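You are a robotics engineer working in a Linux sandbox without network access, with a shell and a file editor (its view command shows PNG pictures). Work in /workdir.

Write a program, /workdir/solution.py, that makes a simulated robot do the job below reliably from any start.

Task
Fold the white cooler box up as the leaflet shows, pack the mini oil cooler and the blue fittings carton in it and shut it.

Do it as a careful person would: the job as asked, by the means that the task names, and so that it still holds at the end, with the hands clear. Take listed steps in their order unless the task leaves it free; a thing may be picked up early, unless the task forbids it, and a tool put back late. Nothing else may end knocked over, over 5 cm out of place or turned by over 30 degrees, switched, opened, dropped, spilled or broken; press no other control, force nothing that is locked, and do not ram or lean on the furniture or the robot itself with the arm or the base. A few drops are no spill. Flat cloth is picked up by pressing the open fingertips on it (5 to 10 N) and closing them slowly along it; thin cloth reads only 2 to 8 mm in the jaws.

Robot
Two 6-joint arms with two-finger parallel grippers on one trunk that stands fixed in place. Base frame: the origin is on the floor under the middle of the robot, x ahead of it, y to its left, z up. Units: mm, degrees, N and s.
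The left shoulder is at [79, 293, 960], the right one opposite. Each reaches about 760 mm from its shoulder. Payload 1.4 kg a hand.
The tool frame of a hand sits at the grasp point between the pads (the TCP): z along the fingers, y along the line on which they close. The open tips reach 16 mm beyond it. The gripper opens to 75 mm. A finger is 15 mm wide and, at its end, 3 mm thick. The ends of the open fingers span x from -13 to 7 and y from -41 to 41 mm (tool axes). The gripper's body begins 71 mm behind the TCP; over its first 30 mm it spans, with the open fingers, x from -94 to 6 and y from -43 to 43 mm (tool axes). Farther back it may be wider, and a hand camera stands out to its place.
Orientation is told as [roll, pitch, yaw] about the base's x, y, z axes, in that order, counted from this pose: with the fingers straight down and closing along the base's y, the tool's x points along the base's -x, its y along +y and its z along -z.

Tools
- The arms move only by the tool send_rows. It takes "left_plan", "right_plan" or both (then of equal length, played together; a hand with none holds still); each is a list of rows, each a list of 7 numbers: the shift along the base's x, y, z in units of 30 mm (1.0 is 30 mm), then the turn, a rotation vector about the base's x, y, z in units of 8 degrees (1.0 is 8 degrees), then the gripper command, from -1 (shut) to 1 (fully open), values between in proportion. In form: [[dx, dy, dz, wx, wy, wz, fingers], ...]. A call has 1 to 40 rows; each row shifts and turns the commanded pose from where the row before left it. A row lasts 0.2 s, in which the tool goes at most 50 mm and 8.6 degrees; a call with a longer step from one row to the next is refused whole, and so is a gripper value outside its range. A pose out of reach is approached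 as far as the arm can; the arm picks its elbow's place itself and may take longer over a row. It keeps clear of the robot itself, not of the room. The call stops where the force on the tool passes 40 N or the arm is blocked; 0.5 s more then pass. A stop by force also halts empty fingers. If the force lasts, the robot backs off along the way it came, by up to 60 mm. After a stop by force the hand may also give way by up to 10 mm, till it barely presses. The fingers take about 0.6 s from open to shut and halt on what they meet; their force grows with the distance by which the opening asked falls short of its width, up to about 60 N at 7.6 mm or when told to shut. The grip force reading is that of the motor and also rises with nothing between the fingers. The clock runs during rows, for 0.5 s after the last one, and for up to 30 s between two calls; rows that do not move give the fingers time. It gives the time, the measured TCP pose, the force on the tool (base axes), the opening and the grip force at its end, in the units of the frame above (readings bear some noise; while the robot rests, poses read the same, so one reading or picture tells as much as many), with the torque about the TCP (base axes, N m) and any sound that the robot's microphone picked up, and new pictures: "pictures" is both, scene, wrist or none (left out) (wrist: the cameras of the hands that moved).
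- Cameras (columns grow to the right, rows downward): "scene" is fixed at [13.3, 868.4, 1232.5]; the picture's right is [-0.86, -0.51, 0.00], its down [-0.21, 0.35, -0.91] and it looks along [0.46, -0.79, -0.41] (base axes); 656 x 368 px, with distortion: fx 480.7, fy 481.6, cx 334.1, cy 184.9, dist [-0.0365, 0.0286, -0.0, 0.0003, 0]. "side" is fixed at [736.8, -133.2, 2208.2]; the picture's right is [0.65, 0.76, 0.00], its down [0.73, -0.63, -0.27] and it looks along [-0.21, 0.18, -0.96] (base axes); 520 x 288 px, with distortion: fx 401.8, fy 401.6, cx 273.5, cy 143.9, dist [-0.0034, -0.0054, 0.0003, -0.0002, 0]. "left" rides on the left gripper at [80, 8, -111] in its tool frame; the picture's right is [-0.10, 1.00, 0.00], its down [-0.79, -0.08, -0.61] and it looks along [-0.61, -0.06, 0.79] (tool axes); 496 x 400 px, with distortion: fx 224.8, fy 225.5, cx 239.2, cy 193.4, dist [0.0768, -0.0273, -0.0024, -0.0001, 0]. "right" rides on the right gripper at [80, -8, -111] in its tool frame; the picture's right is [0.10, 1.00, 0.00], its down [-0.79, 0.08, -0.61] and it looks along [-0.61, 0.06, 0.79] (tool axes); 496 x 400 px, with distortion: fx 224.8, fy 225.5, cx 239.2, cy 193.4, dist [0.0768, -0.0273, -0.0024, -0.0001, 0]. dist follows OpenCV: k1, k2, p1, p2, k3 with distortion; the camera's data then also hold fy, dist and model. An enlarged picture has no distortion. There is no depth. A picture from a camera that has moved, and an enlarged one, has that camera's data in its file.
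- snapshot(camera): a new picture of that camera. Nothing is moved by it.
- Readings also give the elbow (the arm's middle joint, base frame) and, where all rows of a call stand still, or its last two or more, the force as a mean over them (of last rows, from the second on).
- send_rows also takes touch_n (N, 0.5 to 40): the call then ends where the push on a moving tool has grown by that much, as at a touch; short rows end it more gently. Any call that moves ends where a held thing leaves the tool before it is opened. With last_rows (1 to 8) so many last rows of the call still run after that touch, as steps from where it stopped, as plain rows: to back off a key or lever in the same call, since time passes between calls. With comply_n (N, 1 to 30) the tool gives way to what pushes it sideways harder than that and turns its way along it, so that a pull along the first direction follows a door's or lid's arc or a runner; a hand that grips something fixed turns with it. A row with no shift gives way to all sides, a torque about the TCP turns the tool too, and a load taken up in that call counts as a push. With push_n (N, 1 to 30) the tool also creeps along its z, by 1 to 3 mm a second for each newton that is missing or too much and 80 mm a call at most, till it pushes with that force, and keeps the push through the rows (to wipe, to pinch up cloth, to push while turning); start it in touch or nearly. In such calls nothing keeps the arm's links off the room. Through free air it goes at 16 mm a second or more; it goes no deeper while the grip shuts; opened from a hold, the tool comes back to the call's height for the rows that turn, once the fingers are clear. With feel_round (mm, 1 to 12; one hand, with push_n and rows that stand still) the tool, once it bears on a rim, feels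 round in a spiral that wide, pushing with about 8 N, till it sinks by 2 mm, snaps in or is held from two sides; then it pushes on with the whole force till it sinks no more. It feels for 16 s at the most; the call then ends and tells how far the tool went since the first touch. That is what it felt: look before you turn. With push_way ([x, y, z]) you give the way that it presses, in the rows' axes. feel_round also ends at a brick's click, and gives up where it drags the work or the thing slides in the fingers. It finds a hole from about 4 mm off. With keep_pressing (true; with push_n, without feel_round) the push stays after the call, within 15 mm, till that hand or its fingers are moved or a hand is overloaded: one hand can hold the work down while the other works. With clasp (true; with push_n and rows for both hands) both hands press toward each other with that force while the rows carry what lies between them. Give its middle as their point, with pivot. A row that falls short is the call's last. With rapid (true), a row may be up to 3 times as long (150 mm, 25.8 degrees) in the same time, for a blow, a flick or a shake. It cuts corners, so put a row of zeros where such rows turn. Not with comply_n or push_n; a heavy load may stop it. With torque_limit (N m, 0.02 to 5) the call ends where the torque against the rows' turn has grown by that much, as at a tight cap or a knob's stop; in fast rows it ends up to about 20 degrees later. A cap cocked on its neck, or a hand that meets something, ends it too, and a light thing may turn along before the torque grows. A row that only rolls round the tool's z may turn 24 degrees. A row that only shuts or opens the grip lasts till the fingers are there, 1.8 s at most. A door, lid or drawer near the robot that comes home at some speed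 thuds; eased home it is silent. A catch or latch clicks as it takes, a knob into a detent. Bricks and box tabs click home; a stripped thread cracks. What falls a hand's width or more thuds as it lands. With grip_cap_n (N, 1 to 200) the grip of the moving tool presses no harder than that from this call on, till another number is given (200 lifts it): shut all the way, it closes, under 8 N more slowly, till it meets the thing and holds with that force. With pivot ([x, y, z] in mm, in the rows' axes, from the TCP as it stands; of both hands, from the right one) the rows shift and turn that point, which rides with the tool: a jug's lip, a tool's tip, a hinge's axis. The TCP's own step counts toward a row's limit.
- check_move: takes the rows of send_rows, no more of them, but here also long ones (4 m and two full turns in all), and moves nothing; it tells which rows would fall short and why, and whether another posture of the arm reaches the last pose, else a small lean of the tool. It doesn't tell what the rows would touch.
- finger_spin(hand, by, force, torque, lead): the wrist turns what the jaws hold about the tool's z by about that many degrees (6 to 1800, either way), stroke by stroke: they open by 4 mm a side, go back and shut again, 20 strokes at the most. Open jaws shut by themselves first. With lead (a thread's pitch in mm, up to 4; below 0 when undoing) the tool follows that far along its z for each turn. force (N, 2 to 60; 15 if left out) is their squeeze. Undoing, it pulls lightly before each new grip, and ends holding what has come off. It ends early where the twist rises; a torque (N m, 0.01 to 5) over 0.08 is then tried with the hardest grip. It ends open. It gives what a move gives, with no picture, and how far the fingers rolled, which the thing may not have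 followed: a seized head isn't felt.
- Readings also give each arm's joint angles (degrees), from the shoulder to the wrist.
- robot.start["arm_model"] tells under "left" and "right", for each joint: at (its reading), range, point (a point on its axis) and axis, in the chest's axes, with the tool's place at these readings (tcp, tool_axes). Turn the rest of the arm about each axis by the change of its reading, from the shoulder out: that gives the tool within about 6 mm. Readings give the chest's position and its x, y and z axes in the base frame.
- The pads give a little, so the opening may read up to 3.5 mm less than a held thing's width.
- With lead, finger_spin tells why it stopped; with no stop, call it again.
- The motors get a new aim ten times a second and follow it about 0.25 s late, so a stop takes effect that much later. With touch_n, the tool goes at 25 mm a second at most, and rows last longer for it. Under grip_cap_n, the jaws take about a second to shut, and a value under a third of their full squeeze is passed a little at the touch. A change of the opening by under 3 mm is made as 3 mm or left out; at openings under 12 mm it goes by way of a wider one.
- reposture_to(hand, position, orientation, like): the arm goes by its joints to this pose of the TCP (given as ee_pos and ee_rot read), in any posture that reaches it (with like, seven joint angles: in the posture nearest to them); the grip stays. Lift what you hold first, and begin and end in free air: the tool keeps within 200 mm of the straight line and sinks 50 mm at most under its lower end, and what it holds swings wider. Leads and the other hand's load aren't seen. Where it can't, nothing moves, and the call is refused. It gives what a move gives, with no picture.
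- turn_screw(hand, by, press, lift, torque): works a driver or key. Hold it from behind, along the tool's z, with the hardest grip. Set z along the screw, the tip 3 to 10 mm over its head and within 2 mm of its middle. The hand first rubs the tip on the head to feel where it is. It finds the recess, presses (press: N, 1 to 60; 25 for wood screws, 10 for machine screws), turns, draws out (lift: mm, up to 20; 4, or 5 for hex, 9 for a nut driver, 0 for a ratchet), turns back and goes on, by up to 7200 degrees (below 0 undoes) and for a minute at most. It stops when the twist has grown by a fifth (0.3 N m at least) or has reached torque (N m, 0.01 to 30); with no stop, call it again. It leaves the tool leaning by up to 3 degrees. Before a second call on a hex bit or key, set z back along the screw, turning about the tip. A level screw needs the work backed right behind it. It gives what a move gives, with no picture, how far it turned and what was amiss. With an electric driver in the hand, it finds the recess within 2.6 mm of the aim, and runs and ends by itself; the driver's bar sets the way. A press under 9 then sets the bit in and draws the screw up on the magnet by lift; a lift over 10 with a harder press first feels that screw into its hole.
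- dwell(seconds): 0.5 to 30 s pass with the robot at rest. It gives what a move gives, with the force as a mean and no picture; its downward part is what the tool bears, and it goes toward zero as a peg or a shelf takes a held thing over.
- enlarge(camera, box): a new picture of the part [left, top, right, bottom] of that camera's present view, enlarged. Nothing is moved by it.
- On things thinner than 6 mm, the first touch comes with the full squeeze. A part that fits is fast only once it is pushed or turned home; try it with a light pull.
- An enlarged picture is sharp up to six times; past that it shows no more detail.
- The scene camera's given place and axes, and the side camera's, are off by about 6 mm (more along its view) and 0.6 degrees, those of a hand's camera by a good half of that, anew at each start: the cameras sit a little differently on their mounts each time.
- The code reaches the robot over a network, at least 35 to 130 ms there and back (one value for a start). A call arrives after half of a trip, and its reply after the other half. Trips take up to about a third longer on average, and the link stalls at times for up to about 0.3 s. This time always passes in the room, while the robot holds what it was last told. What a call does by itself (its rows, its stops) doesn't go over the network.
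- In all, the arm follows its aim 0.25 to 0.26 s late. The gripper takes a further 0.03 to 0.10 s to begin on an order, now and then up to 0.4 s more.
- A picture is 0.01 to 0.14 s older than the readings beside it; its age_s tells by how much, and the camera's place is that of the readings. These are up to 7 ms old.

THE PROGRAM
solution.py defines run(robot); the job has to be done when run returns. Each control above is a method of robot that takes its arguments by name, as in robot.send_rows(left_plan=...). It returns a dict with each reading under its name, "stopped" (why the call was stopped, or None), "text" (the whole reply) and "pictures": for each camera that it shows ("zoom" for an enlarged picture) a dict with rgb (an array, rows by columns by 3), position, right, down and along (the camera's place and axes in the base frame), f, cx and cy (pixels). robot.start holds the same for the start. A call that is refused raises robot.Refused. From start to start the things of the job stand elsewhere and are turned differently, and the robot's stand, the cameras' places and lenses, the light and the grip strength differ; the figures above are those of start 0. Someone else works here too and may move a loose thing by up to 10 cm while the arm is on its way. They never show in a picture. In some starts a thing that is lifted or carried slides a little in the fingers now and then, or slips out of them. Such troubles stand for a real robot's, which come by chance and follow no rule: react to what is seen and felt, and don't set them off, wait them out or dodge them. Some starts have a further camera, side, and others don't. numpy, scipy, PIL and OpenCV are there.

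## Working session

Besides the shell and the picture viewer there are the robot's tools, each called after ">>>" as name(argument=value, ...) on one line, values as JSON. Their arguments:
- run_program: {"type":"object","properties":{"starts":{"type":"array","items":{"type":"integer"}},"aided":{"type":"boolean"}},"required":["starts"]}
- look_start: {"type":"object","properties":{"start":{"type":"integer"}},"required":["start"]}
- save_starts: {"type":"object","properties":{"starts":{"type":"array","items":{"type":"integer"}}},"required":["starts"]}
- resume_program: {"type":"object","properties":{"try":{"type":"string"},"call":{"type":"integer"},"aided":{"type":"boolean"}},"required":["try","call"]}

Start 0 reads:
time: 0.0
left_ee_pos: [353.5, 176.9, 953.8]
left_ee_rot: [-0.3, -0.3, 0.0]
left_wrist_force: [0.2, 0.2, -0.2]
left_moment: [-0.01, -0.01, 0.02]
left_width: 75.0
left_grip_force: 0.1
left_joint angles: [20.0, 19.0, 0.0, 88.3, 72.3, 89.8, 20.0]
left_elbow: [159.1, 263.9, 1210.2]
right_ee_pos: [281.2, -435.1, 950.7]
right_ee_rot: [-0.2, 1.0, -0.1]
right_wrist_force: [0.2, 0.4, 0.4]
right_moment: [0.01, 0.0, 0.0]
right_width: 75.0
right_grip_force: 0.2
right_joint angles: [-26.7, 6.8, 0.0, 104.3, 69.8, 90.6, -26.5]
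right_elbow: [106.0, -323.1, 1222.0]
chest position: [0.1, 0.0, 959.8]
chest axes: [[1.0, 0.0, 0.0], [0.0, 1.0, 0.0], [0.0, 0.0, 1.0]]
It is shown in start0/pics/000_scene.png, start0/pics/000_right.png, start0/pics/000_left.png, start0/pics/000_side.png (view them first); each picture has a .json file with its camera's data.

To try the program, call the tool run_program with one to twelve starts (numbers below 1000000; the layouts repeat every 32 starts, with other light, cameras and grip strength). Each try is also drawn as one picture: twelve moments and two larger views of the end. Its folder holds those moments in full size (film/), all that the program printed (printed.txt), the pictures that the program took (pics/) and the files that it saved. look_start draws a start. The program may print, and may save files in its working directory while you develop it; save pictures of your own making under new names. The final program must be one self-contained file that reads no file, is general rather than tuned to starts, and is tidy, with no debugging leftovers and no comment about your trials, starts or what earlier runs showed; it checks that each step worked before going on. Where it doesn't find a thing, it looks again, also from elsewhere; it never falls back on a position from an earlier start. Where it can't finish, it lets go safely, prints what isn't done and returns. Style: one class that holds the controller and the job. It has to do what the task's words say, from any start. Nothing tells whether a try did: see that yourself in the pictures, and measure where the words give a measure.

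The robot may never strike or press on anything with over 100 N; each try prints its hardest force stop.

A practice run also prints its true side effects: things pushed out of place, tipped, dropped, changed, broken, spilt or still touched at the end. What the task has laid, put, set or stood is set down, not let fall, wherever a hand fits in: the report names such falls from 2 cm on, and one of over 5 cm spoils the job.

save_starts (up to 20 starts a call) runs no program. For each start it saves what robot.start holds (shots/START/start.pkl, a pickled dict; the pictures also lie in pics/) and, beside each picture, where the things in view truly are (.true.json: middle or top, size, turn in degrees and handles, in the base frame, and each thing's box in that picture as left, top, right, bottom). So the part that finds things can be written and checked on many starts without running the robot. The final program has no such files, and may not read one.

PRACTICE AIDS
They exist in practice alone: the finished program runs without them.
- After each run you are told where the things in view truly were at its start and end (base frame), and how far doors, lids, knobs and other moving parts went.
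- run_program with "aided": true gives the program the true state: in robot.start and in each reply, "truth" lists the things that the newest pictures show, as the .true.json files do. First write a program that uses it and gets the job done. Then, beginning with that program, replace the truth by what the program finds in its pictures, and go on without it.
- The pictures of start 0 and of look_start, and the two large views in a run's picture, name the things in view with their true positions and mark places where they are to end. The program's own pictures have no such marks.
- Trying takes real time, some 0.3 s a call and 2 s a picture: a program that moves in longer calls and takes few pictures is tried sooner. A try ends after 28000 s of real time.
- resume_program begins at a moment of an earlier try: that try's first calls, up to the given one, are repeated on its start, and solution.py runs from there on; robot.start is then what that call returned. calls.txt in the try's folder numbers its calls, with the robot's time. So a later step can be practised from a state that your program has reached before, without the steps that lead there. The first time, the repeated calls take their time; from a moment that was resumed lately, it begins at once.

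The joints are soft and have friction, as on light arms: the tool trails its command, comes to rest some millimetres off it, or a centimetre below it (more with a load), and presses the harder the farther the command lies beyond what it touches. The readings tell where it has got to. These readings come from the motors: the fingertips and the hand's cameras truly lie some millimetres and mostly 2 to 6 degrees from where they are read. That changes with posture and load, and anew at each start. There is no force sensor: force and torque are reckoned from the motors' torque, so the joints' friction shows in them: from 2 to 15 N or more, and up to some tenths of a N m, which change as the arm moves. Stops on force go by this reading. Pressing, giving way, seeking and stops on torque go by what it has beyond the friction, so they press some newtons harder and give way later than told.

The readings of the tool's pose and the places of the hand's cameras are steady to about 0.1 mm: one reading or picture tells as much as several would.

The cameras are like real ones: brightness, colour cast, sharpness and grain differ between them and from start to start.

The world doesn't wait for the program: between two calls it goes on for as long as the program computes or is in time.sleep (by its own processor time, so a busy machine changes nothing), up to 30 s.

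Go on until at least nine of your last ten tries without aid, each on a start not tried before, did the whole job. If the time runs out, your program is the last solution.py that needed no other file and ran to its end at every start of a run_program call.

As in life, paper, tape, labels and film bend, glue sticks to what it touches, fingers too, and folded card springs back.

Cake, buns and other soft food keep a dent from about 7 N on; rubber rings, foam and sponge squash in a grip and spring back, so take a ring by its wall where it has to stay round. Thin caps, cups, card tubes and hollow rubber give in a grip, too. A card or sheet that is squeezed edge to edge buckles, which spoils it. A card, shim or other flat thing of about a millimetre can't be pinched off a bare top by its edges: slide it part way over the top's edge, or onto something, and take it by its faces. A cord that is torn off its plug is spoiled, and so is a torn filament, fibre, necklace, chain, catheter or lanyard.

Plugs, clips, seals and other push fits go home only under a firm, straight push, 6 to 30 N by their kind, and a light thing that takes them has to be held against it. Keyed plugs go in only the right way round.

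```bash
cd /workdir; ls -laR . | head -60; cat start0/pics/*.json; nproc; free -g; python3 -V
```

```text
.:
total 16
drwxr-xr-x  4 agent agent 4096 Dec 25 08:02 .
drwxr-xr-x 22 root  root  4096 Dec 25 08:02 ..
drwxr-xr-x  2 agent agent 4096 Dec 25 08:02 pics
drwxr-xr-x  3 agent agent 4096 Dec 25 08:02 start0

./pics:
total 8
drwxr-xr-x 2 agent agent 4096 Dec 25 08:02 .
drwxr-xr-x 4 agent agent 4096 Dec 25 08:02 ..

./start0:
total 12
drwxr-xr-x 3 agent agent 4096 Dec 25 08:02 .
drwxr-xr-x 4 agent agent 4096 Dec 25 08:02 ..
drwxr-xr-x 2 agent agent 4096 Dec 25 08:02 pics

./start0/pics:
total 1140
drwxr-xr-x 2 agent agent   4096 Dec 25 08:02 .
drwxr-xr-x 3 agent agent   4096 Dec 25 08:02 ..
-rw-r--r-- 1 agent agent    277 Jan  1  1970 000_left.json
-rw-r--r-- 1 agent agent 263352 Jan  1  1970 000_left.png
-rw-r--r-- 1 agent agent    276 Jan  1  1970 000_right.json
-rw-r--r-- 1 agent agent 251555 Jan  1  1970 000_right.png
-rw-r--r-- 1 agent agent    272 Jan  1  1970 000_scene.json
-rw-r--r-- 1 agent agent 361395 Jan  1  1970 000_scene.png
-rw-r--r-- 1 agent agent    276 Jan  1  1970 000_side.json
-rw-r--r-- 1 agent agent 256068 Jan  1  1970 000_side.png
{"position": [273.0, 184.1, 1063.8], "right": [0.0986, 0.9951, -0.0049], "down": [0.7835, -0.0746, 0.6169], "along": [0.6136, -0.0647, -0.787], "f": 224.8, "cx": 239.2, "cy": 193.4, "fy": 225.5, "dist": [0.0768, -0.0273, -0.0024, -0.0001, 0], "model": "radial", "age_s": 0.036}{"position": [203.1, -442.5, 1062.9], "right": [-0.0938, 0.9956, -0.0015], "down": [0.7982, 0.0761, 0.5975], "along": [0.595, 0.055, -0.8018], "f": 224.8, "cx": 239.2, "cy": 193.4, "fy": 225.5, "dist": [0.0768, -0.0273, -0.0024, -0.0001, 0], "model": "radial", "age_s": 0.045}{"position": [13.3, 868.4, 1232.5], "right": [-0.8621, -0.5067, 0.0], "down":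 [-0.2064, 0.3511, -0.9133], "along": [0.4628, -0.7874, -0.4073], "f": 480.7, "cx": 334.1, "cy": 184.9, "fy": 481.6, "dist": [-0.0365, 0.0286, -0.0, 0.0003, 0], "model": "radial", "age_s": 0.031}{"position": [736.8, -133.2, 2208.2], "right": [0.6542, 0.7563, 0.0], "down": [0.7279, -0.6297, -0.2714], "along": [-0.2053, 0.1776, -0.9625], "f": 401.8, "cx": 273.5, "cy": 143.9, "fy": 401.6, "dist": [-0.0034, -0.0054, 0.0003, -0.0002, 0], "model": "radial", "age_s": 0.019}2
               total        used        free      shared  buff/cache   available
Mem:               3           0           3           0           0           3
Swap:              0           0           0
Python 3.13.15
```

View /workdir/start0/pics/000_scene.png

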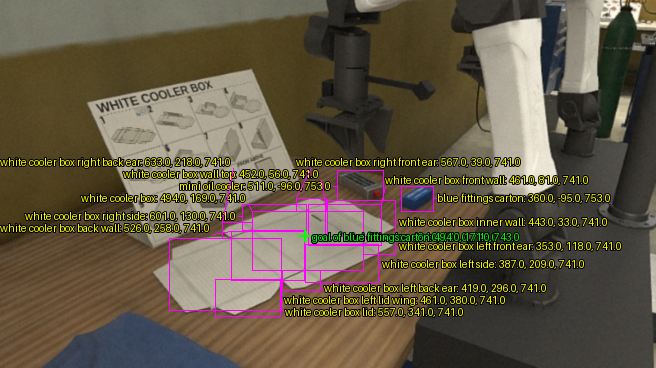

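View /workdir/start0/pics/000_right.png

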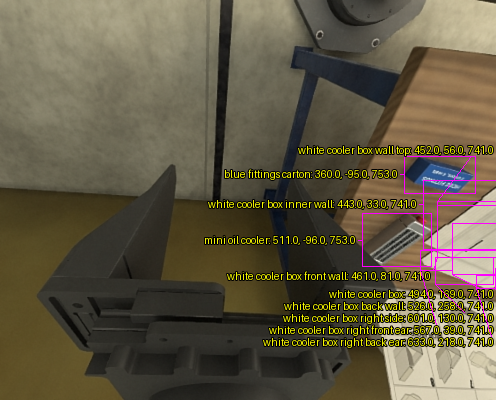

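View /workdir/start0/pics/000_left.png

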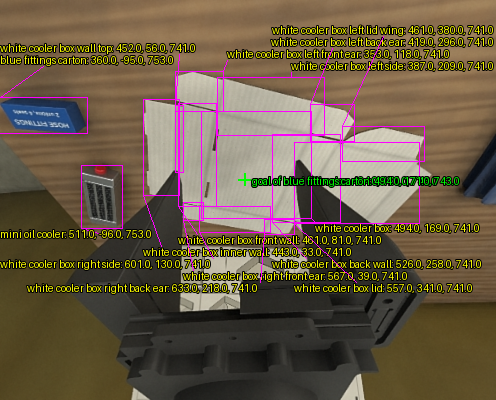

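View /workdir/start0/pics/000_side.png

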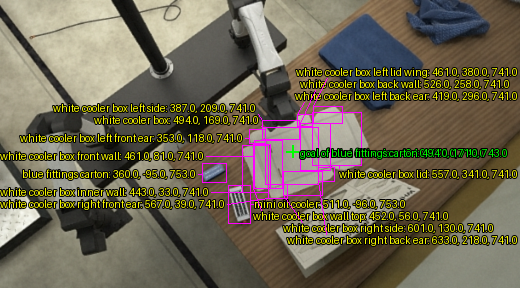

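>>> save_starts(starts=[0,1,2,3,4,5,6,7,8,9,10,11,12,13,14,15,16,17,18,19])

```text
shots/0: start.pkl, pics/000_scene.true.json, pics/000_right.true.json, pics/000_left.true.json, pics/000_side.true.json
shots/1: start.pkl, pics/000_scene.true.json, pics/000_right.true.json, pics/000_left.true.json, pics/000_side.true.json
shots/2: start.pkl, pics/000_scene.true.json, pics/000_right.true.json, pics/000_left.true.json, pics/000_side.true.json
shots/3: start.pkl, pics/000_scene.true.json, pics/000_right.true.json, pics/000_left.true.json, pics/000_side.true.json
shots/4: start.pkl, pics/000_scene.true.json, pics/000_right.true.json, pics/000_left.true.json, pics/000_side.true.json
shots/5: start.pkl, pics/000_scene.true.json, pics/000_right.true.json, pics/000_left.true.json, pics/000_side.true.json
shots/6: start.pkl, pics/000_scene.true.json, pics/000_right.true.json, pics/000_left.true.json, pics/000_side.true.json
shots/7: start.pkl, pics/000_scene.true.json, pics/000_right.true.json, pics/000_left.true.json, pics/000_side.true.json
shots/8: start.pkl, pics/000_scene.true.json, pics/000_right.true.json, pics/000_left.true.json, pics/000_side.true.json
shots/9: start.pkl, pics/000_scene.true.json, pics/000_right.true.json, pics/000_left.true.json, pics/000_side.true.json
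shots/10: start.pkl, pics/000_scene.true.json, pics/000_right.true.json, pics/000_left.true.json, pics/000_side.true.json
shots/11: start.pkl, pics/000_scene.true.json, pics/000_right.true.json, pics/000_left.true.json, pics/000_side.true.json
shots/12: start.pkl, pics/000_scene.true.json, pics/000_right.true.json, pics/000_left.true.json, pics/000_side.true.json
shots/13: start.pkl, pics/000_scene.true.json, pics/000_right.true.json, pics/000_left.true.json, pics/000_side.true.json
shots/14: start.pkl, pics/000_scene.true.json, pics/000_right.true.json, pics/000_left.true.json, pics/000_side.true.json
shots/15: start.pkl, pics/000_scene.true.json, pics/000_right.true.json, pics/000_left.true.json, pics/000_side.true.json
shots/16: start.pkl, pics/000_scene.true.json, pics/000_right.true.json, pics/000_left.true.json, pics/000_side.true.json
shots/17: start.pkl, pics/000_scene.true.json, pics/000_right.true.json, pics/000_left.true.json, pics/000_side.true.json
shots/18: start.pkl, pics/000_scene.true.json, pics/000_right.true.json, pics/000_left.true.json, pics/000_side.true.json
shots/19: start.pkl, pics/000_scene.true.json, pics/000_right.true.json, pics/000_left.true.json, pics/000_side.true.json
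```

```bash
cd /workdir; cat > solution.py <<'EOF'
import numpy as np
from PIL import Image
def run(robot):
    print({k:(type(v) if k in('pictures',) else v) for k,v in robot.start.items()})
    for n,p in robot.start['pictures'].items():
        print(n,{k:v for k,v in p.items() if k!='rgb'})
    r=robot.enlarge(camera='scene',box=[80,60,300,250])
    print(r['text'])
    print({k:v for k,v in r['pictures']['zoom'].items() if k!='rgb'}, r['pictures']['zoom']['rgb'].shape)
    r=robot.enlarge(camera='scene',box=[85,85,195,175])
    r=robot.enlarge(camera='scene',box=[175,65,285,155])
    r=robot.enlarge(camera='scene',box=[110,150,220,240])
    r=robot.enlarge(camera='scene',box=[190,125,300,215])
    r=robot.enlarge(camera='scene',box=[140,160,440,330])
    r=robot.enlarge(camera='side',box=[190,90,390,250])
    r=robot.enlarge(camera='left',box=[130,50,440,250])
    print([a for a in dir(robot)])
EOF
```

```text
(no output)
```

>>> run_program(starts=[0], aided=true)

```text
start 0: the program ran to its end; ended at 1 s after 8 calls; force stops 0; side effects: none; picture: runs/002_start0/film.png
truly, at the start (base frame, mm): white cooler box middle [494.0, 169.0, 741.0], turned -20.0 degrees; mini oil cooler middle [511.0, -96.0, 753.0], turned -24.0 degrees; white cooler box inside top [494.0, 171.0, 743.0], turned -20.0 degrees; blue fittings carton middle [360.0, -95.0, 753.0], turned -100.0 degrees; white cooler box left side middle [387.0, 209.0, 741.0], turned to 0.0 degrees (shut 90.0, open 0.0); white cooler box left front ear middle [353.0, 118.0, 741.0], turned to -0.0 degrees (shut 90.0, open 0.0); white cooler box left back ear middle [419.0, 296.0, 741.0], turned to 0.0 degrees (shut 90.0, open 0.0); white cooler box front wall middle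 [461.0, 81.0, 741.0], turned to -0.0 degrees (shut 90.0, open 0.0); white cooler box wall top middle [452.0, 56.0, 741.0], turned to -0.0 degrees (shut 90.0, open 0.0); white cooler box inner wall middle [443.0, 33.0, 741.0], turned to 0.0 degrees (shut 90.0, open 0.0); white cooler box back wall middle [526.0, 258.0, 741.0], turned to -0.0 degrees (shut 90.0, open 0.0); white cooler box left lid wing middle [461.0, 380.0, 741.0], turned to 0.0 degrees (shut 90.0, open 0.0); white cooler box right side middle [601.0, 130.0, 741.0], turned to 0.0 degrees (shut 90.0, open 0.0); white cooler box right front ear middle [567.0, 39.0, 741.0], turned to -0.0 degrees (shut 90.0, open 0.0); white cooler box lid middle [557.0, 341.0, 741.0], turned to 0.0 degrees (shut 90.0, open 0.0); white cooler box right back ear middle [633.0, 218.0, 741.0], turned to 0.0 degrees (shut 90.0, open 0.0)
truly, at the end (base frame, mm): white cooler box middle [494.0, 169.0, 741.0], turned -20.0 degrees; mini oil cooler middle [511.0, -96.0, 753.0], turned -24.0 degrees; white cooler box inside top [494.0, 171.0, 743.0], turned -20.0 degrees; blue fittings carton middle [360.0, -95.0, 753.0], turned -100.0 degrees; white cooler box left side middle [387.0, 209.0, 741.0], turned to 0.0 degrees (shut 90.0, open 0.0); white cooler box left front ear middle [353.0, 118.0, 741.0], turned to -0.0 degrees (shut 90.0, open 0.0); white cooler box left back ear middle [419.0, 296.0, 741.0], turned to 0.0 degrees (shut 90.0, open 0.0); white cooler box front wall middle [461.0, 81.0, 741.0], turned to -0.0 degrees (shut 90.0, open 0.0); white cooler box wall top middle [452.0, 56.0, 741.0], turned to -0.0 degrees (shut 90.0, open 0.0); white cooler box inner wall middle [443.0, 33.0, 741.0], turned to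 0.0 degrees (shut 90.0, open 0.0); white cooler box back wall middle [526.0, 258.0, 741.0], turned to -0.0 degrees (shut 90.0, open 0.0); white cooler box left lid wing middle [461.0, 380.0, 741.0], turned to 0.0 degrees (shut 90.0, open 0.0); white cooler box right side middle [601.0, 130.0, 741.0], turned to 0.0 degrees (shut 90.0, open 0.0); white cooler box right front ear middle [567.0, 39.0, 741.0], turned to -0.0 degrees (shut 90.0, open 0.0); white cooler box lid middle [557.0, 341.0, 741.0], turned to 0.0 degrees (shut 90.0, open 0.0); white cooler box right back ear middle [633.0, 218.0, 741.0], turned to 0.0 degrees (shut 90.0, open 0.0)
truly, parts that move: white cooler box left side turns from 90 (shut) to 0 (open) degrees: 0 at the start, 0 to 0 on the way, 0 at the end; white cooler box left front ear turns from 90 (shut) to 0 (open) degrees: -0 at the start, -0 to -0 on the way, -0 at the end; white cooler box left back ear turns from 90 (shut) to 0 (open) degrees: 0 at the start, 0 to 0 on the way, 0 at the end; white cooler box front wall turns from 90 (shut) to 0 (open) degrees: -0 at the start, -0 to -0 on the way, -0 at the end; white cooler box wall top turns from 90 (shut) to 0 (open) degrees: -0 at the start, -0 to -0 on the way, -0 at the end; white cooler box inner wall turns from 90 (shut) to 0 (open) degrees: 0 at the start, 0 to 0 on the way, 0 at the end; white cooler box back wall turns from 90 (shut) to 0 (open) degrees: -0 at the start, -0 to -0 on the way, -0 at the end; white cooler box left lid wing turns from 90 (shut) to 0 (open) degrees: 0 at the start, 0 to 0 on the way, 0 at the end
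2, -435.2, 230.2], [363.5, -452.4, 155.6], [327.6, -434.8, 120.9]], 'axis': [[0.0, 0.0, 1.0], [0.4488, 0.8936, 0.0], [0.0, 0.0, 0.0], [0.4488, 0.8936, 0.0], [0.4488, 0.8936, 0.0], [-0.8935, 0.4488, 0.0147], [-0.0179, -0.003, -0.9998]], 'slides': [False, False, False, False, False, False, False], 'tcp': [281.3, -435.1, -9.3], 'tool_axes': [[-0.9998, 0.0024, 0.0179], [0.0024, 1.0, -0.003], [-0.0179, -0.003, -0.9998]]}}}
scene {'position': array([  13.3,  868.4, 1232.5]), 'right': array([-0.8621, -0.5067,  0.    ]), 'down': array([-0.2064,  0.3511, -0.9133]), 'along': array([ 0.4628, -0.7874, -0.4073]), 'f': 480.7, 'cx': 334.1, 'cy': 184.9, 'fy': 481.6, 'dist': array([-0.0365,  0.0286, -0.    ,  0.0003,  0.    ]), 'model': 'radial', 'age_s': 0.031}
right {'position': array([ 203.1, -442.5, 1062.9]), 'right': array([-0.0938,  0.9956, -0.0015]), 'down': array([0.7982, 0.0761, 0.5975]), 'along': array([ 0.595 ,  0.055 , -0.8018]), 'f': 224.8, 'cx': 239.2, 'cy': 193.4, 'fy': 225.5, 'dist': array([ 0.0768, -0.0273, -0.0024, -0.0001,  0.    ]), 'model': 'radial', 'age_s': 0.045}
left {'position': array([ 273. ,  184.1, 1063.8]), 'right': array([ 0.0986,  0.9951, -0.0049]), 'down': array([ 0.7835, -0.0746,  0.6169]), 'along': array([ 0.6136, -0.0647, -0.787 ]), 'f': 224.8, 'cx': 239.2, 'cy': 193.4, 'fy': 225.5, 'dist': array([ 0.0768, -0.0273, -0.0024, -0.0001,  0.    ]), 'model': 'radial', 'age_s': 0.036}
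side {'position': array([ 736.8, -133.2, 2208.2]), 'right': array([0.6542, 0.7563, 0.    ]), 'down': array([ 0.7279, -0.6297, -0.2714]), 'along': array([-0.2053,  0.1776, -0.9625]), 'f': 401.8, 'cx': 273.5, 'cy': 143.9, 'fy': 401.6, 'dist': array([-0.0034, -0.0054,  0.0003, -0.0002,  0.    ]), 'model': 'radial', 'age_s': 0.019}
1.95 times; it has an f, cx and cy of its own
{'position': array([  13.3,  868.4, 1232.5]), 'right': array([-0.8621, -0.5067,  0.    ]), 'down': array([-0.2064,  0.3511, -0.9133]), 'along': array([ 0.4628, -0.7874, -0.4073]), 'f': 936.6, 'cx': 611.1, 'cy': 245.3, 'age_s': 0.03} (373, 656, 3)
['Refused', '__class__', '__delattr__', '__dict__', '__dir__', '__doc__', '__eq__', '__firstlineno__', '__format__', '__ge__', '__getattr__', '__getattribute__', '__getstate__', '__gt__', '__hash__', '__init__', '__init_subclass__', '__le__', '__lt__', '__module__', '__ne__', '__new__', '__reduce__', '__reduce_ex__', '__repr__', '__setattr__', '__sizeof__', '__static_attributes__', '__str__', '__subclasshook__', '__weakref__', '_answer', '_n', 'start']
```

```bash
cd /workdir; ls -R runs | head -50; cat runs/002_start0/printed.txt | head -c 12000; cat runs/002_start0/calls.txt
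```

```text
runs:
002_start0

runs/002_start0:
calls.txt
film
film.png
pics
printed.txt
solution.py

runs/002_start0/film:
00_0s.png
01_0s.png
02_0s.png
03_0s.png
04_0s.png
05_0s.png
06_1s.png
07_1s.png
08_1s.png
09_1s.png
10_1s.png
11_1s.png

runs/002_start0/pics:
000_left.json
000_left.png
000_right.json
000_right.png
000_scene.json
000_scene.png
000_side.json
000_side.png
001_zoom.json
001_zoom.png
002_zoom.json
002_zoom.png
003_zoom.json
003_zoom.png
004_zoom.json
004_zoom.png
005_zoom.json
005_zoom.png
006_zoom.json
006_zoom.png
007_zoom.json
007_zoom.png
008_zoom.json
008_zoom.png
{'stopped': None, 'text': 'time: 0.0\nleft_ee_pos: [353.5, 176.9, 953.8]\nleft_ee_rot: [-0.3, -0.3, 0.0]\nleft_wrist_force: [0.2, 0.2, -0.2]\nleft_moment: [-0.01, -0.01, 0.02]\nleft_width: 75.0\nleft_grip_force: 0.1\nleft_joint angles: [20.0, 19.0, 0.0, 88.3, 72.3, 89.8, 20.0]\nleft_elbow: [159.1, 263.9, 1210.2]\nright_ee_pos: [281.2, -435.1, 950.7]\nright_ee_rot: [-0.2, 1.0, -0.1]\nright_wrist_force: [0.2, 0.4, 0.4]\nright_moment: [0.01, 0.0, 0.0]\nright_width: 75.0\nright_grip_force: 0.2\nright_joint angles: [-26.7, 6.8, 0.0, 104.3, 69.8, 90.6, -26.5]\nright_elbow: [106.0, -323.1, 1222.0]\nchest position: [0.1, 0.0, 959.8]\nchest axes: [[1.0, 0.0, 0.0], [0.0, 1.0, 0.0], [0.0, 0.0, 1.0]]', 'time': 0.0, 'left_ee_pos': [353.5, 176.9, 953.8], 'left_ee_rot': [-0.3, -0.3, 0.0], 'left_wrist_force': [0.2, 0.2, -0.2], 'left_moment': [-0.01, -0.01, 0.02], 'left_width': 75.0, 'left_grip_force': 0.1, 'left_joint angles': [20.0, 19.0, 0.0, 88.3, 72.3, 89.8, 20.0], 'left_elbow': [159.1, 263.9, 1210.2], 'right_ee_pos': [281.2, -435.1, 950.7], 'right_ee_rot': [-0.2, 1.0, -0.1], 'right_wrist_force': [0.2, 0.4, 0.4], 'right_moment': [0.01, 0.0, 0.0], 'right_width': 75.0, 'right_grip_force': 0.2, 'right_joint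 angles': [-26.7, 6.8, 0.0, 104.3, 69.8, 90.6, -26.5], 'right_elbow': [106.0, -323.1, 1222.0], 'chest position': [0.1, 0.0, 959.8], 'chest axes': [[1.0, 0.0, 0.0], [0.0, 1.0, 0.0], [0.0, 0.0, 1.0]], 'truth': [{'name': 'white cooler box', 'centre': [494.0, 169.0, 741.0], 'size': [183.0, 143.0, 3.0], 'yaw': -20.0, 'tilt': 0, 'foot_top_z': [740.0, 743.0]}, {'name': 'mini oil cooler', 'centre': [511.0, -96.0, 753.0], 'size': [140.0, 48.0, 26.0], 'yaw': -24.0, 'tilt': 0, 'foot_top_z': [740.0, 766.0]}, {'name': 'white cooler box inside', 'top': [494.0, 171.0, 743.0], 'size': [156.0, 106.0], 'yaw': -20.0}, {'name': 'blue fittings carton', 'centre': [360.0, -95.0, 753.0], 'size': [80.0, 34.0, 26.0], 'yaw': -100.0, 'tilt': 0, 'foot_top_z': [740.0, 766.0]}, {'name': 'white cooler box left side', 'centre': [387.0, 209.0, 741.0], 'moves': 'turns', 'axis': [0.35, 0.94, 0.0], 'pivot': [408.0, 201.0, 741.0], 'now': 0.0, 'shut_open': [90.0, 0.0]}, {'name': 'white cooler box left front ear', 'centre': [353.0, 118.0, 741.0], 'handles': [[354.0, 94.0, 741.0]], 'moves': 'turns', 'axis': [-0.94, 0.35, 0.0], 'pivot': [362.0, 145.0, 741.0], 'now': -0.0, 'shut_open': [90.0, 0.0]}, {'name': 'white cooler box left back ear', 'centre': [419.0, 296.0, 741.0], 'handles': [[434.0, 311.0, 741.0]], 'moves': 'turns', 'axis': [0.94, -0.35, 0.0], 'pivot': [410.0, 273.0, 741.0], 'now': 0.0, 'shut_open': [90.0, 0.0]}, {'name': 'white cooler box front wall', 'centre': [461.0, 81.0, 741.0], 'moves': 'turns', 'axis': [-0.94, 0.35, 0.0], 'pivot': [469.0, 102.0, 741.0], 'now': -0.0, 'shut_open': [90.0, 0.0]}, {'name': 'white cooler box wall top', 'centre': [452.0, 56.0, 741.0], 'moves': 'turns', 'axis': [-0.94, 0.35, 0.0], 'pivot': [453.0, 60.0, 741.0], 'now': -0.0, 'shut_open': [90.0, 0.0]}, {'name': 'white cooler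 box inner wall', 'centre': [443.0, 33.0, 741.0], 'handles': [[438.0, 19.0, 741.0]], 'moves': 'turns', 'axis': [-0.94, 0.35, 0.0], 'pivot': [451.0, 53.0, 741.0], 'now': 0.0, 'shut_open': [90.0, 0.0]}, {'name': 'white cooler box back wall', 'centre': [526.0, 258.0, 741.0], 'moves': 'turns', 'axis': [0.94, -0.35, 0.0], 'pivot': [519.0, 236.0, 741.0], 'now': -0.0, 'shut_open': [90.0, 0.0]}, {'name': 'white cooler box left lid wing', 'centre': [461.0, 380.0, 741.0], 'handles': [[453.0, 393.0, 741.0]], 'moves': 'turns', 'axis': [0.35, 0.94, 0.0], 'pivot': [476.0, 371.0, 741.0], 'now': 0.0, 'shut_open': [90.0, 0.0]}, {'name': 'white cooler box right side', 'centre': [601.0, 130.0, 741.0], 'moves': 'turns', 'axis': [-0.35, -0.94, 0.0], 'pivot': [580.0, 137.0, 741.0], 'now': 0.0, 'shut_open': [90.0, 0.0]}, {'name': 'white cooler box right front ear', 'centre': [567.0, 39.0, 741.0], 'handles': [[556.0, 20.0, 741.0]], 'moves': 'turns', 'axis': [-0.94, 0.35, 0.0], 'pivot': [578.0, 65.0, 741.0], 'now': -0.0, 'shut_open': [90.0, 0.0]}, {'name': 'white cooler box lid', 'centre': [557.0, 341.0, 741.0], 'moves': 'turns', 'axis': [0.94, -0.35, 0.0], 'pivot': [534.0, 279.0, 741.0], 'now': 0.0, 'shut_open': [90.0, 0.0]}, {'name': 'white cooler box right back ear', 'centre': [633.0, 218.0, 741.0], 'handles': [[636.0, 237.0, 741.0]], 'moves': 'turns', 'axis': [0.94, -0.35, 0.0], 'pivot': [625.0, 193.0, 741.0], 'now': 0.0, 'shut_open': [90.0, 0.0]}], 'pictures': <class 'dict'>, 'arm_model': {'left': {'at': [19.98, 18.97, 0.0, 88.29, 72.33, 89.83, 19.98], 'range': [[-148.0, 173.0], [-88.0, 118.0], [0.0, 0.0], [2.0, 175.0], [-88.0, 88.0], [2.0, 178.0], [-118.0, 118.0]], 'point': [[60.0, 300.0, -40.9], [78.8, 293.1, 0.0], [78.8, 293.1, 0.0], [159.5, 263.8, 249.7], [396.1, 177.8, 234.2], [433.7,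 164.1, 160.5], [396.8, 177.4, 124.9]], 'axis': [[0.0, 0.0, -1.0], [0.3417, 0.9398, 0.0], [0.0, 0.0, 0.0], [0.3417, 0.9398, 0.0], [0.3417, 0.9398, 0.0], [0.9398, -0.3417, 0.007], [-0.0055, 0.0052, 1.0]], 'slides': [False, False, False, False, False, False, False], 'tcp': [353.5, 176.8, -6.3], 'tool_axes': [[-1.0, 0.0, -0.0055], [0.0, 1.0, -0.0052], [0.0055, -0.0052, -1.0]]}, 'right': {'at': [-26.67, 6.75, 0.0, 104.3, 69.79, 90.61, -26.53], 'range': [[-148.0, 173.0], [-88.0, 118.0], [0.0, 0.0], [2.0, 175.0], [-88.0, 88.0], [2.0, 178.0], [-118.0, 118.0]], 'point': [[60.0, -300.0, -40.9], [77.9, -309.0, 0.0], [77.9, -309.0, 0.0], [105.6, -322.9, 262.2], [329.2, -435.2, 230.2], [363.5, -452.4, 155.6], [327.6, -434.8, 120.9]], 'axis': [[0.0, 0.0, 1.0], [0.4488, 0.8936, 0.0], [0.0, 0.0, 0.0], [0.4488, 0.8936, 0.0], [0.4488, 0.8936, 0.0], [-0.8935, 0.4488, 0.0147], [-0.0179, -0.003, -0.9998]], 'slides': [False, False, False, False, False, False, False], 'tcp': [281.3, -435.1, -9.3], 'tool_axes': [[-0.9998, 0.0024, 0.0179], [0.0024, 1.0, -0.003], [-0.0179, -0.003, -0.9998]]}}}
scene {'position': array([  13.3,  868.4, 1232.5]), 'right': array([-0.8621, -0.5067,  0.    ]), 'down': array([-0.2064,  0.3511, -0.9133]), 'along': array([ 0.4628, -0.7874, -0.4073]), 'f': 480.7, 'cx': 334.1, 'cy': 184.9, 'fy': 481.6, 'dist': array([-0.0365,  0.0286, -0.    ,  0.0003,  0.    ]), 'model': 'radial', 'age_s': 0.031}
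right {'position': array([ 203.1, -442.5, 1062.9]), 'right': array([-0.0938,  0.9956, -0.0015]), 'down': array([0.7982, 0.0761, 0.5975]), 'along': array([ 0.595 ,  0.055 , -0.8018]), 'f': 224.8, 'cx': 239.2, 'cy': 193.4, 'fy': 225.5, 'dist': array([ 0.0768, -0.0273, -0.0024, -0.0001,  0.    ]), 'model': 'radial', 'age_s': 0.045}
left {'position': array([ 273. ,  184.1, 1063.8]), 'right': array([ 0.0986,  0.9951, -0.0049]), 'down': array([ 0.7835, -0.0746,  0.6169]), 'along': array([ 0.6136, -0.0647, -0.787 ]), 'f': 224.8, 'cx': 239.2, 'cy': 193.4, 'fy': 225.5, 'dist': array([ 0.0768, -0.0273, -0.0024, -0.0001,  0.    ]), 'model': 'radial', 'age_s': 0.036}
side {'position': array([ 736.8, -133.2, 2208.2]), 'right': array([0.6542, 0.7563, 0.    ]), 'down': array([ 0.7279, -0.6297, -0.2714]), 'along': array([-0.2053,  0.1776, -0.9625]), 'f': 401.8, 'cx': 273.5, 'cy': 143.9, 'fy': 401.6, 'dist': array([-0.0034, -0.0054,  0.0003, -0.0002,  0.    ]), 'model': 'radial', 'age_s': 0.019}
1.95 times; it has an f, cx and cy of its own
{'position': array([  13.3,  868.4, 1232.5]), 'right': array([-0.8621, -0.5067,  0.    ]), 'down': array([-0.2064,  0.3511, -0.9133]), 'along': array([ 0.4628, -0.7874, -0.4073]), 'f': 936.6, 'cx': 611.1, 'cy': 245.3, 'age_s': 0.03} (373, 656, 3)
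['Refused', '__class__', '__delattr__', '__dict__', '__dir__', '__doc__', '__eq__', '__firstlineno__', '__format__', '__ge__', '__getattr__', '__getattribute__', '__getstate__', '__gt__', '__hash__', '__init__', '__init_subclass__', '__le__', '__lt__', '__module__', '__ne__', '__new__', '__reduce__', '__reduce_ex__', '__repr__', '__setattr__', '__sizeof__', '__static_attributes__', '__str__', '__subclasshook__', '__weakref__', '_answer', '_n', 'start']
1 0.1 s enlarge
2 0.2 s enlarge
3 0.3 s enlarge
4 0.4 s enlarge
5 0.5 s enlarge
6 0.6 s enlarge
7 0.7 s enlarge
8 0.8 s enlarge
```

View /workdir/runs/002_start0/pics/001_zoom.png

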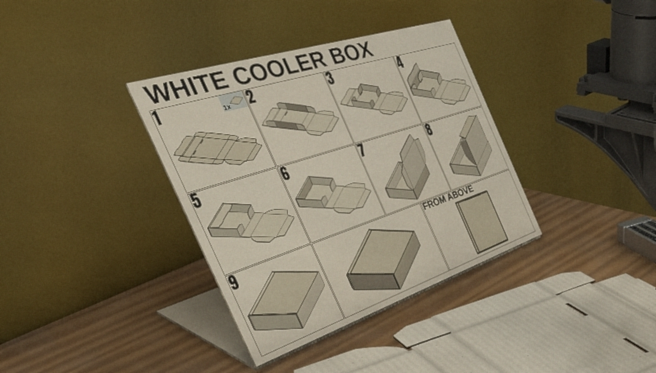

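View /workdir/runs/002_start0/pics/002_zoom.png

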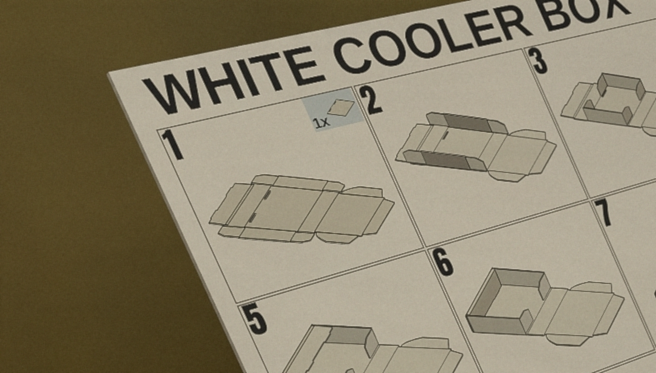

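View /workdir/runs/002_start0/pics/003_zoom.png

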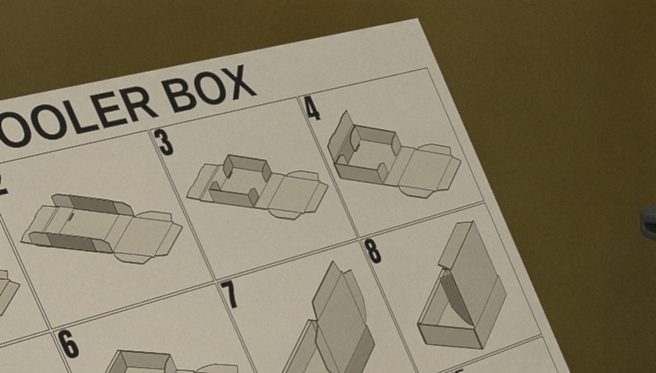

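View /workdir/runs/002_start0/pics/004_zoom.png

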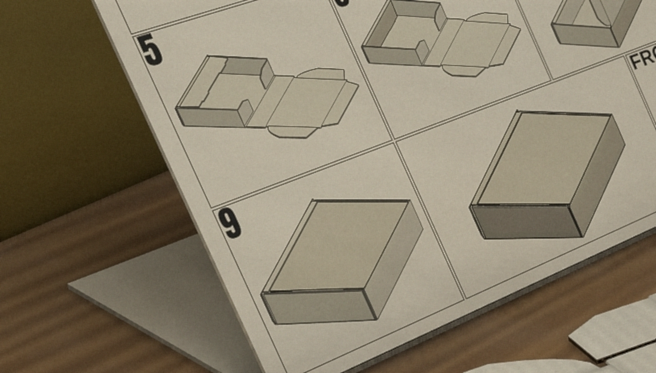

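View /workdir/runs/002_start0/pics/005_zoom.png

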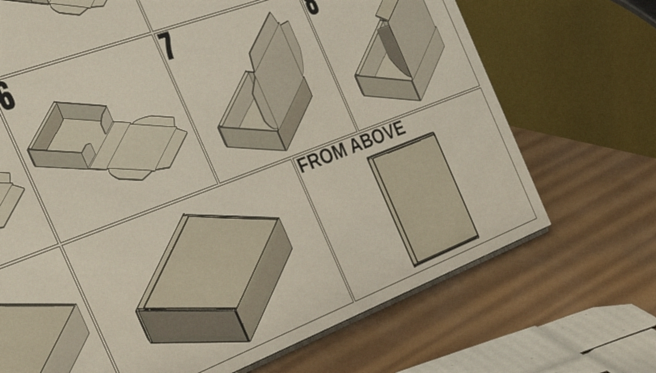

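View /workdir/runs/002_start0/pics/006_zoom.png

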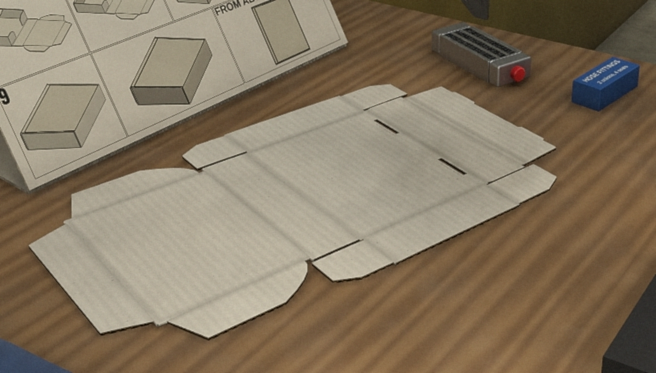

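View /workdir/runs/002_start0/pics/007_zoom.png

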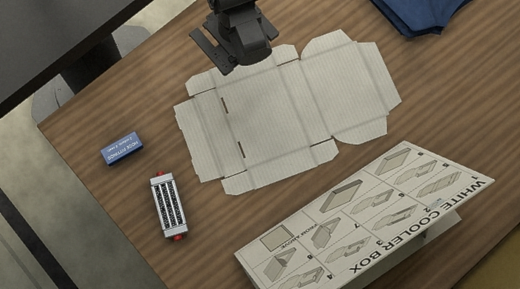

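View /workdir/runs/002_start0/pics/008_zoom.png

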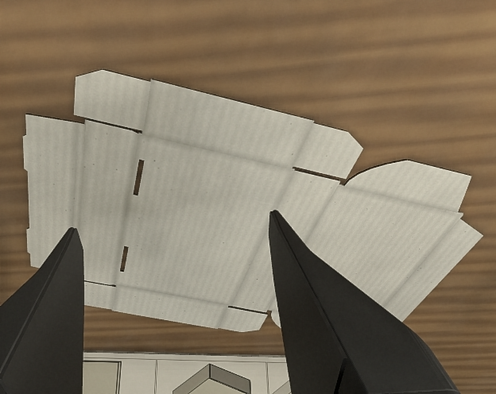

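>>> save_starts(starts=[32,33,34,35,36,37,38,39,40,41,42,43,44,45,46,47,48,49,50,51])

```text
shots/32: start.pkl, pics/000_scene.true.json, pics/000_right.true.json, pics/000_left.true.json, pics/000_side.true.json
shots/33: start.pkl, pics/000_scene.true.json, pics/000_right.true.json, pics/000_left.true.json, pics/000_side.true.json
shots/34: start.pkl, pics/000_scene.true.json, pics/000_right.true.json, pics/000_left.true.json, pics/000_side.true.json
shots/35: start.pkl, pics/000_scene.true.json, pics/000_right.true.json, pics/000_left.true.json, pics/000_side.true.json
shots/36: start.pkl, pics/000_scene.true.json, pics/000_right.true.json, pics/000_left.true.json, pics/000_side.true.json
shots/37: start.pkl, pics/000_scene.true.json, pics/000_right.true.json, pics/000_left.true.json, pics/000_side.true.json
shots/38: start.pkl, pics/000_scene.true.json, pics/000_right.true.json, pics/000_left.true.json, pics/000_side.true.json
shots/39: start.pkl, pics/000_scene.true.json, pics/000_right.true.json, pics/000_left.true.json, pics/000_side.true.json
shots/40: start.pkl, pics/000_scene.true.json, pics/000_right.true.json, pics/000_left.true.json, pics/000_side.true.json
shots/41: start.pkl, pics/000_scene.true.json, pics/000_right.true.json, pics/000_left.true.json, pics/000_side.true.json
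shots/42: start.pkl, pics/000_scene.true.json, pics/000_right.true.json, pics/000_left.true.json, pics/000_side.true.json
shots/43: start.pkl, pics/000_scene.true.json, pics/000_right.true.json, pics/000_left.true.json, pics/000_side.true.json
shots/44: start.pkl, pics/000_scene.true.json, pics/000_right.true.json, pics/000_left.true.json, pics/000_side.true.json
shots/45: start.pkl, pics/000_scene.true.json, pics/000_right.true.json, pics/000_left.true.json, pics/000_side.true.json
shots/46: start.pkl, pics/000_scene.true.json, pics/000_right.true.json, pics/000_left.true.json, pics/000_side.true.json
shots/47: start.pkl, pics/000_scene.true.json, pics/000_right.true.json, pics/000_left.true.json, pics/000_side.true.json
shots/48: start.pkl, pics/000_scene.true.json, pics/000_right.true.json, pics/000_left.true.json, pics/000_side.true.json
shots/49: start.pkl, pics/000_scene.true.json, pics/000_right.true.json, pics/000_left.true.json, pics/000_side.true.json
shots/50: start.pkl, pics/000_scene.true.json, pics/000_right.true.json, pics/000_left.true.json, pics/000_side.true.json
shots/51: start.pkl, pics/000_scene.true.json, pics/000_right.true.json, pics/000_left.true.json, pics/000_side.true.json
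```

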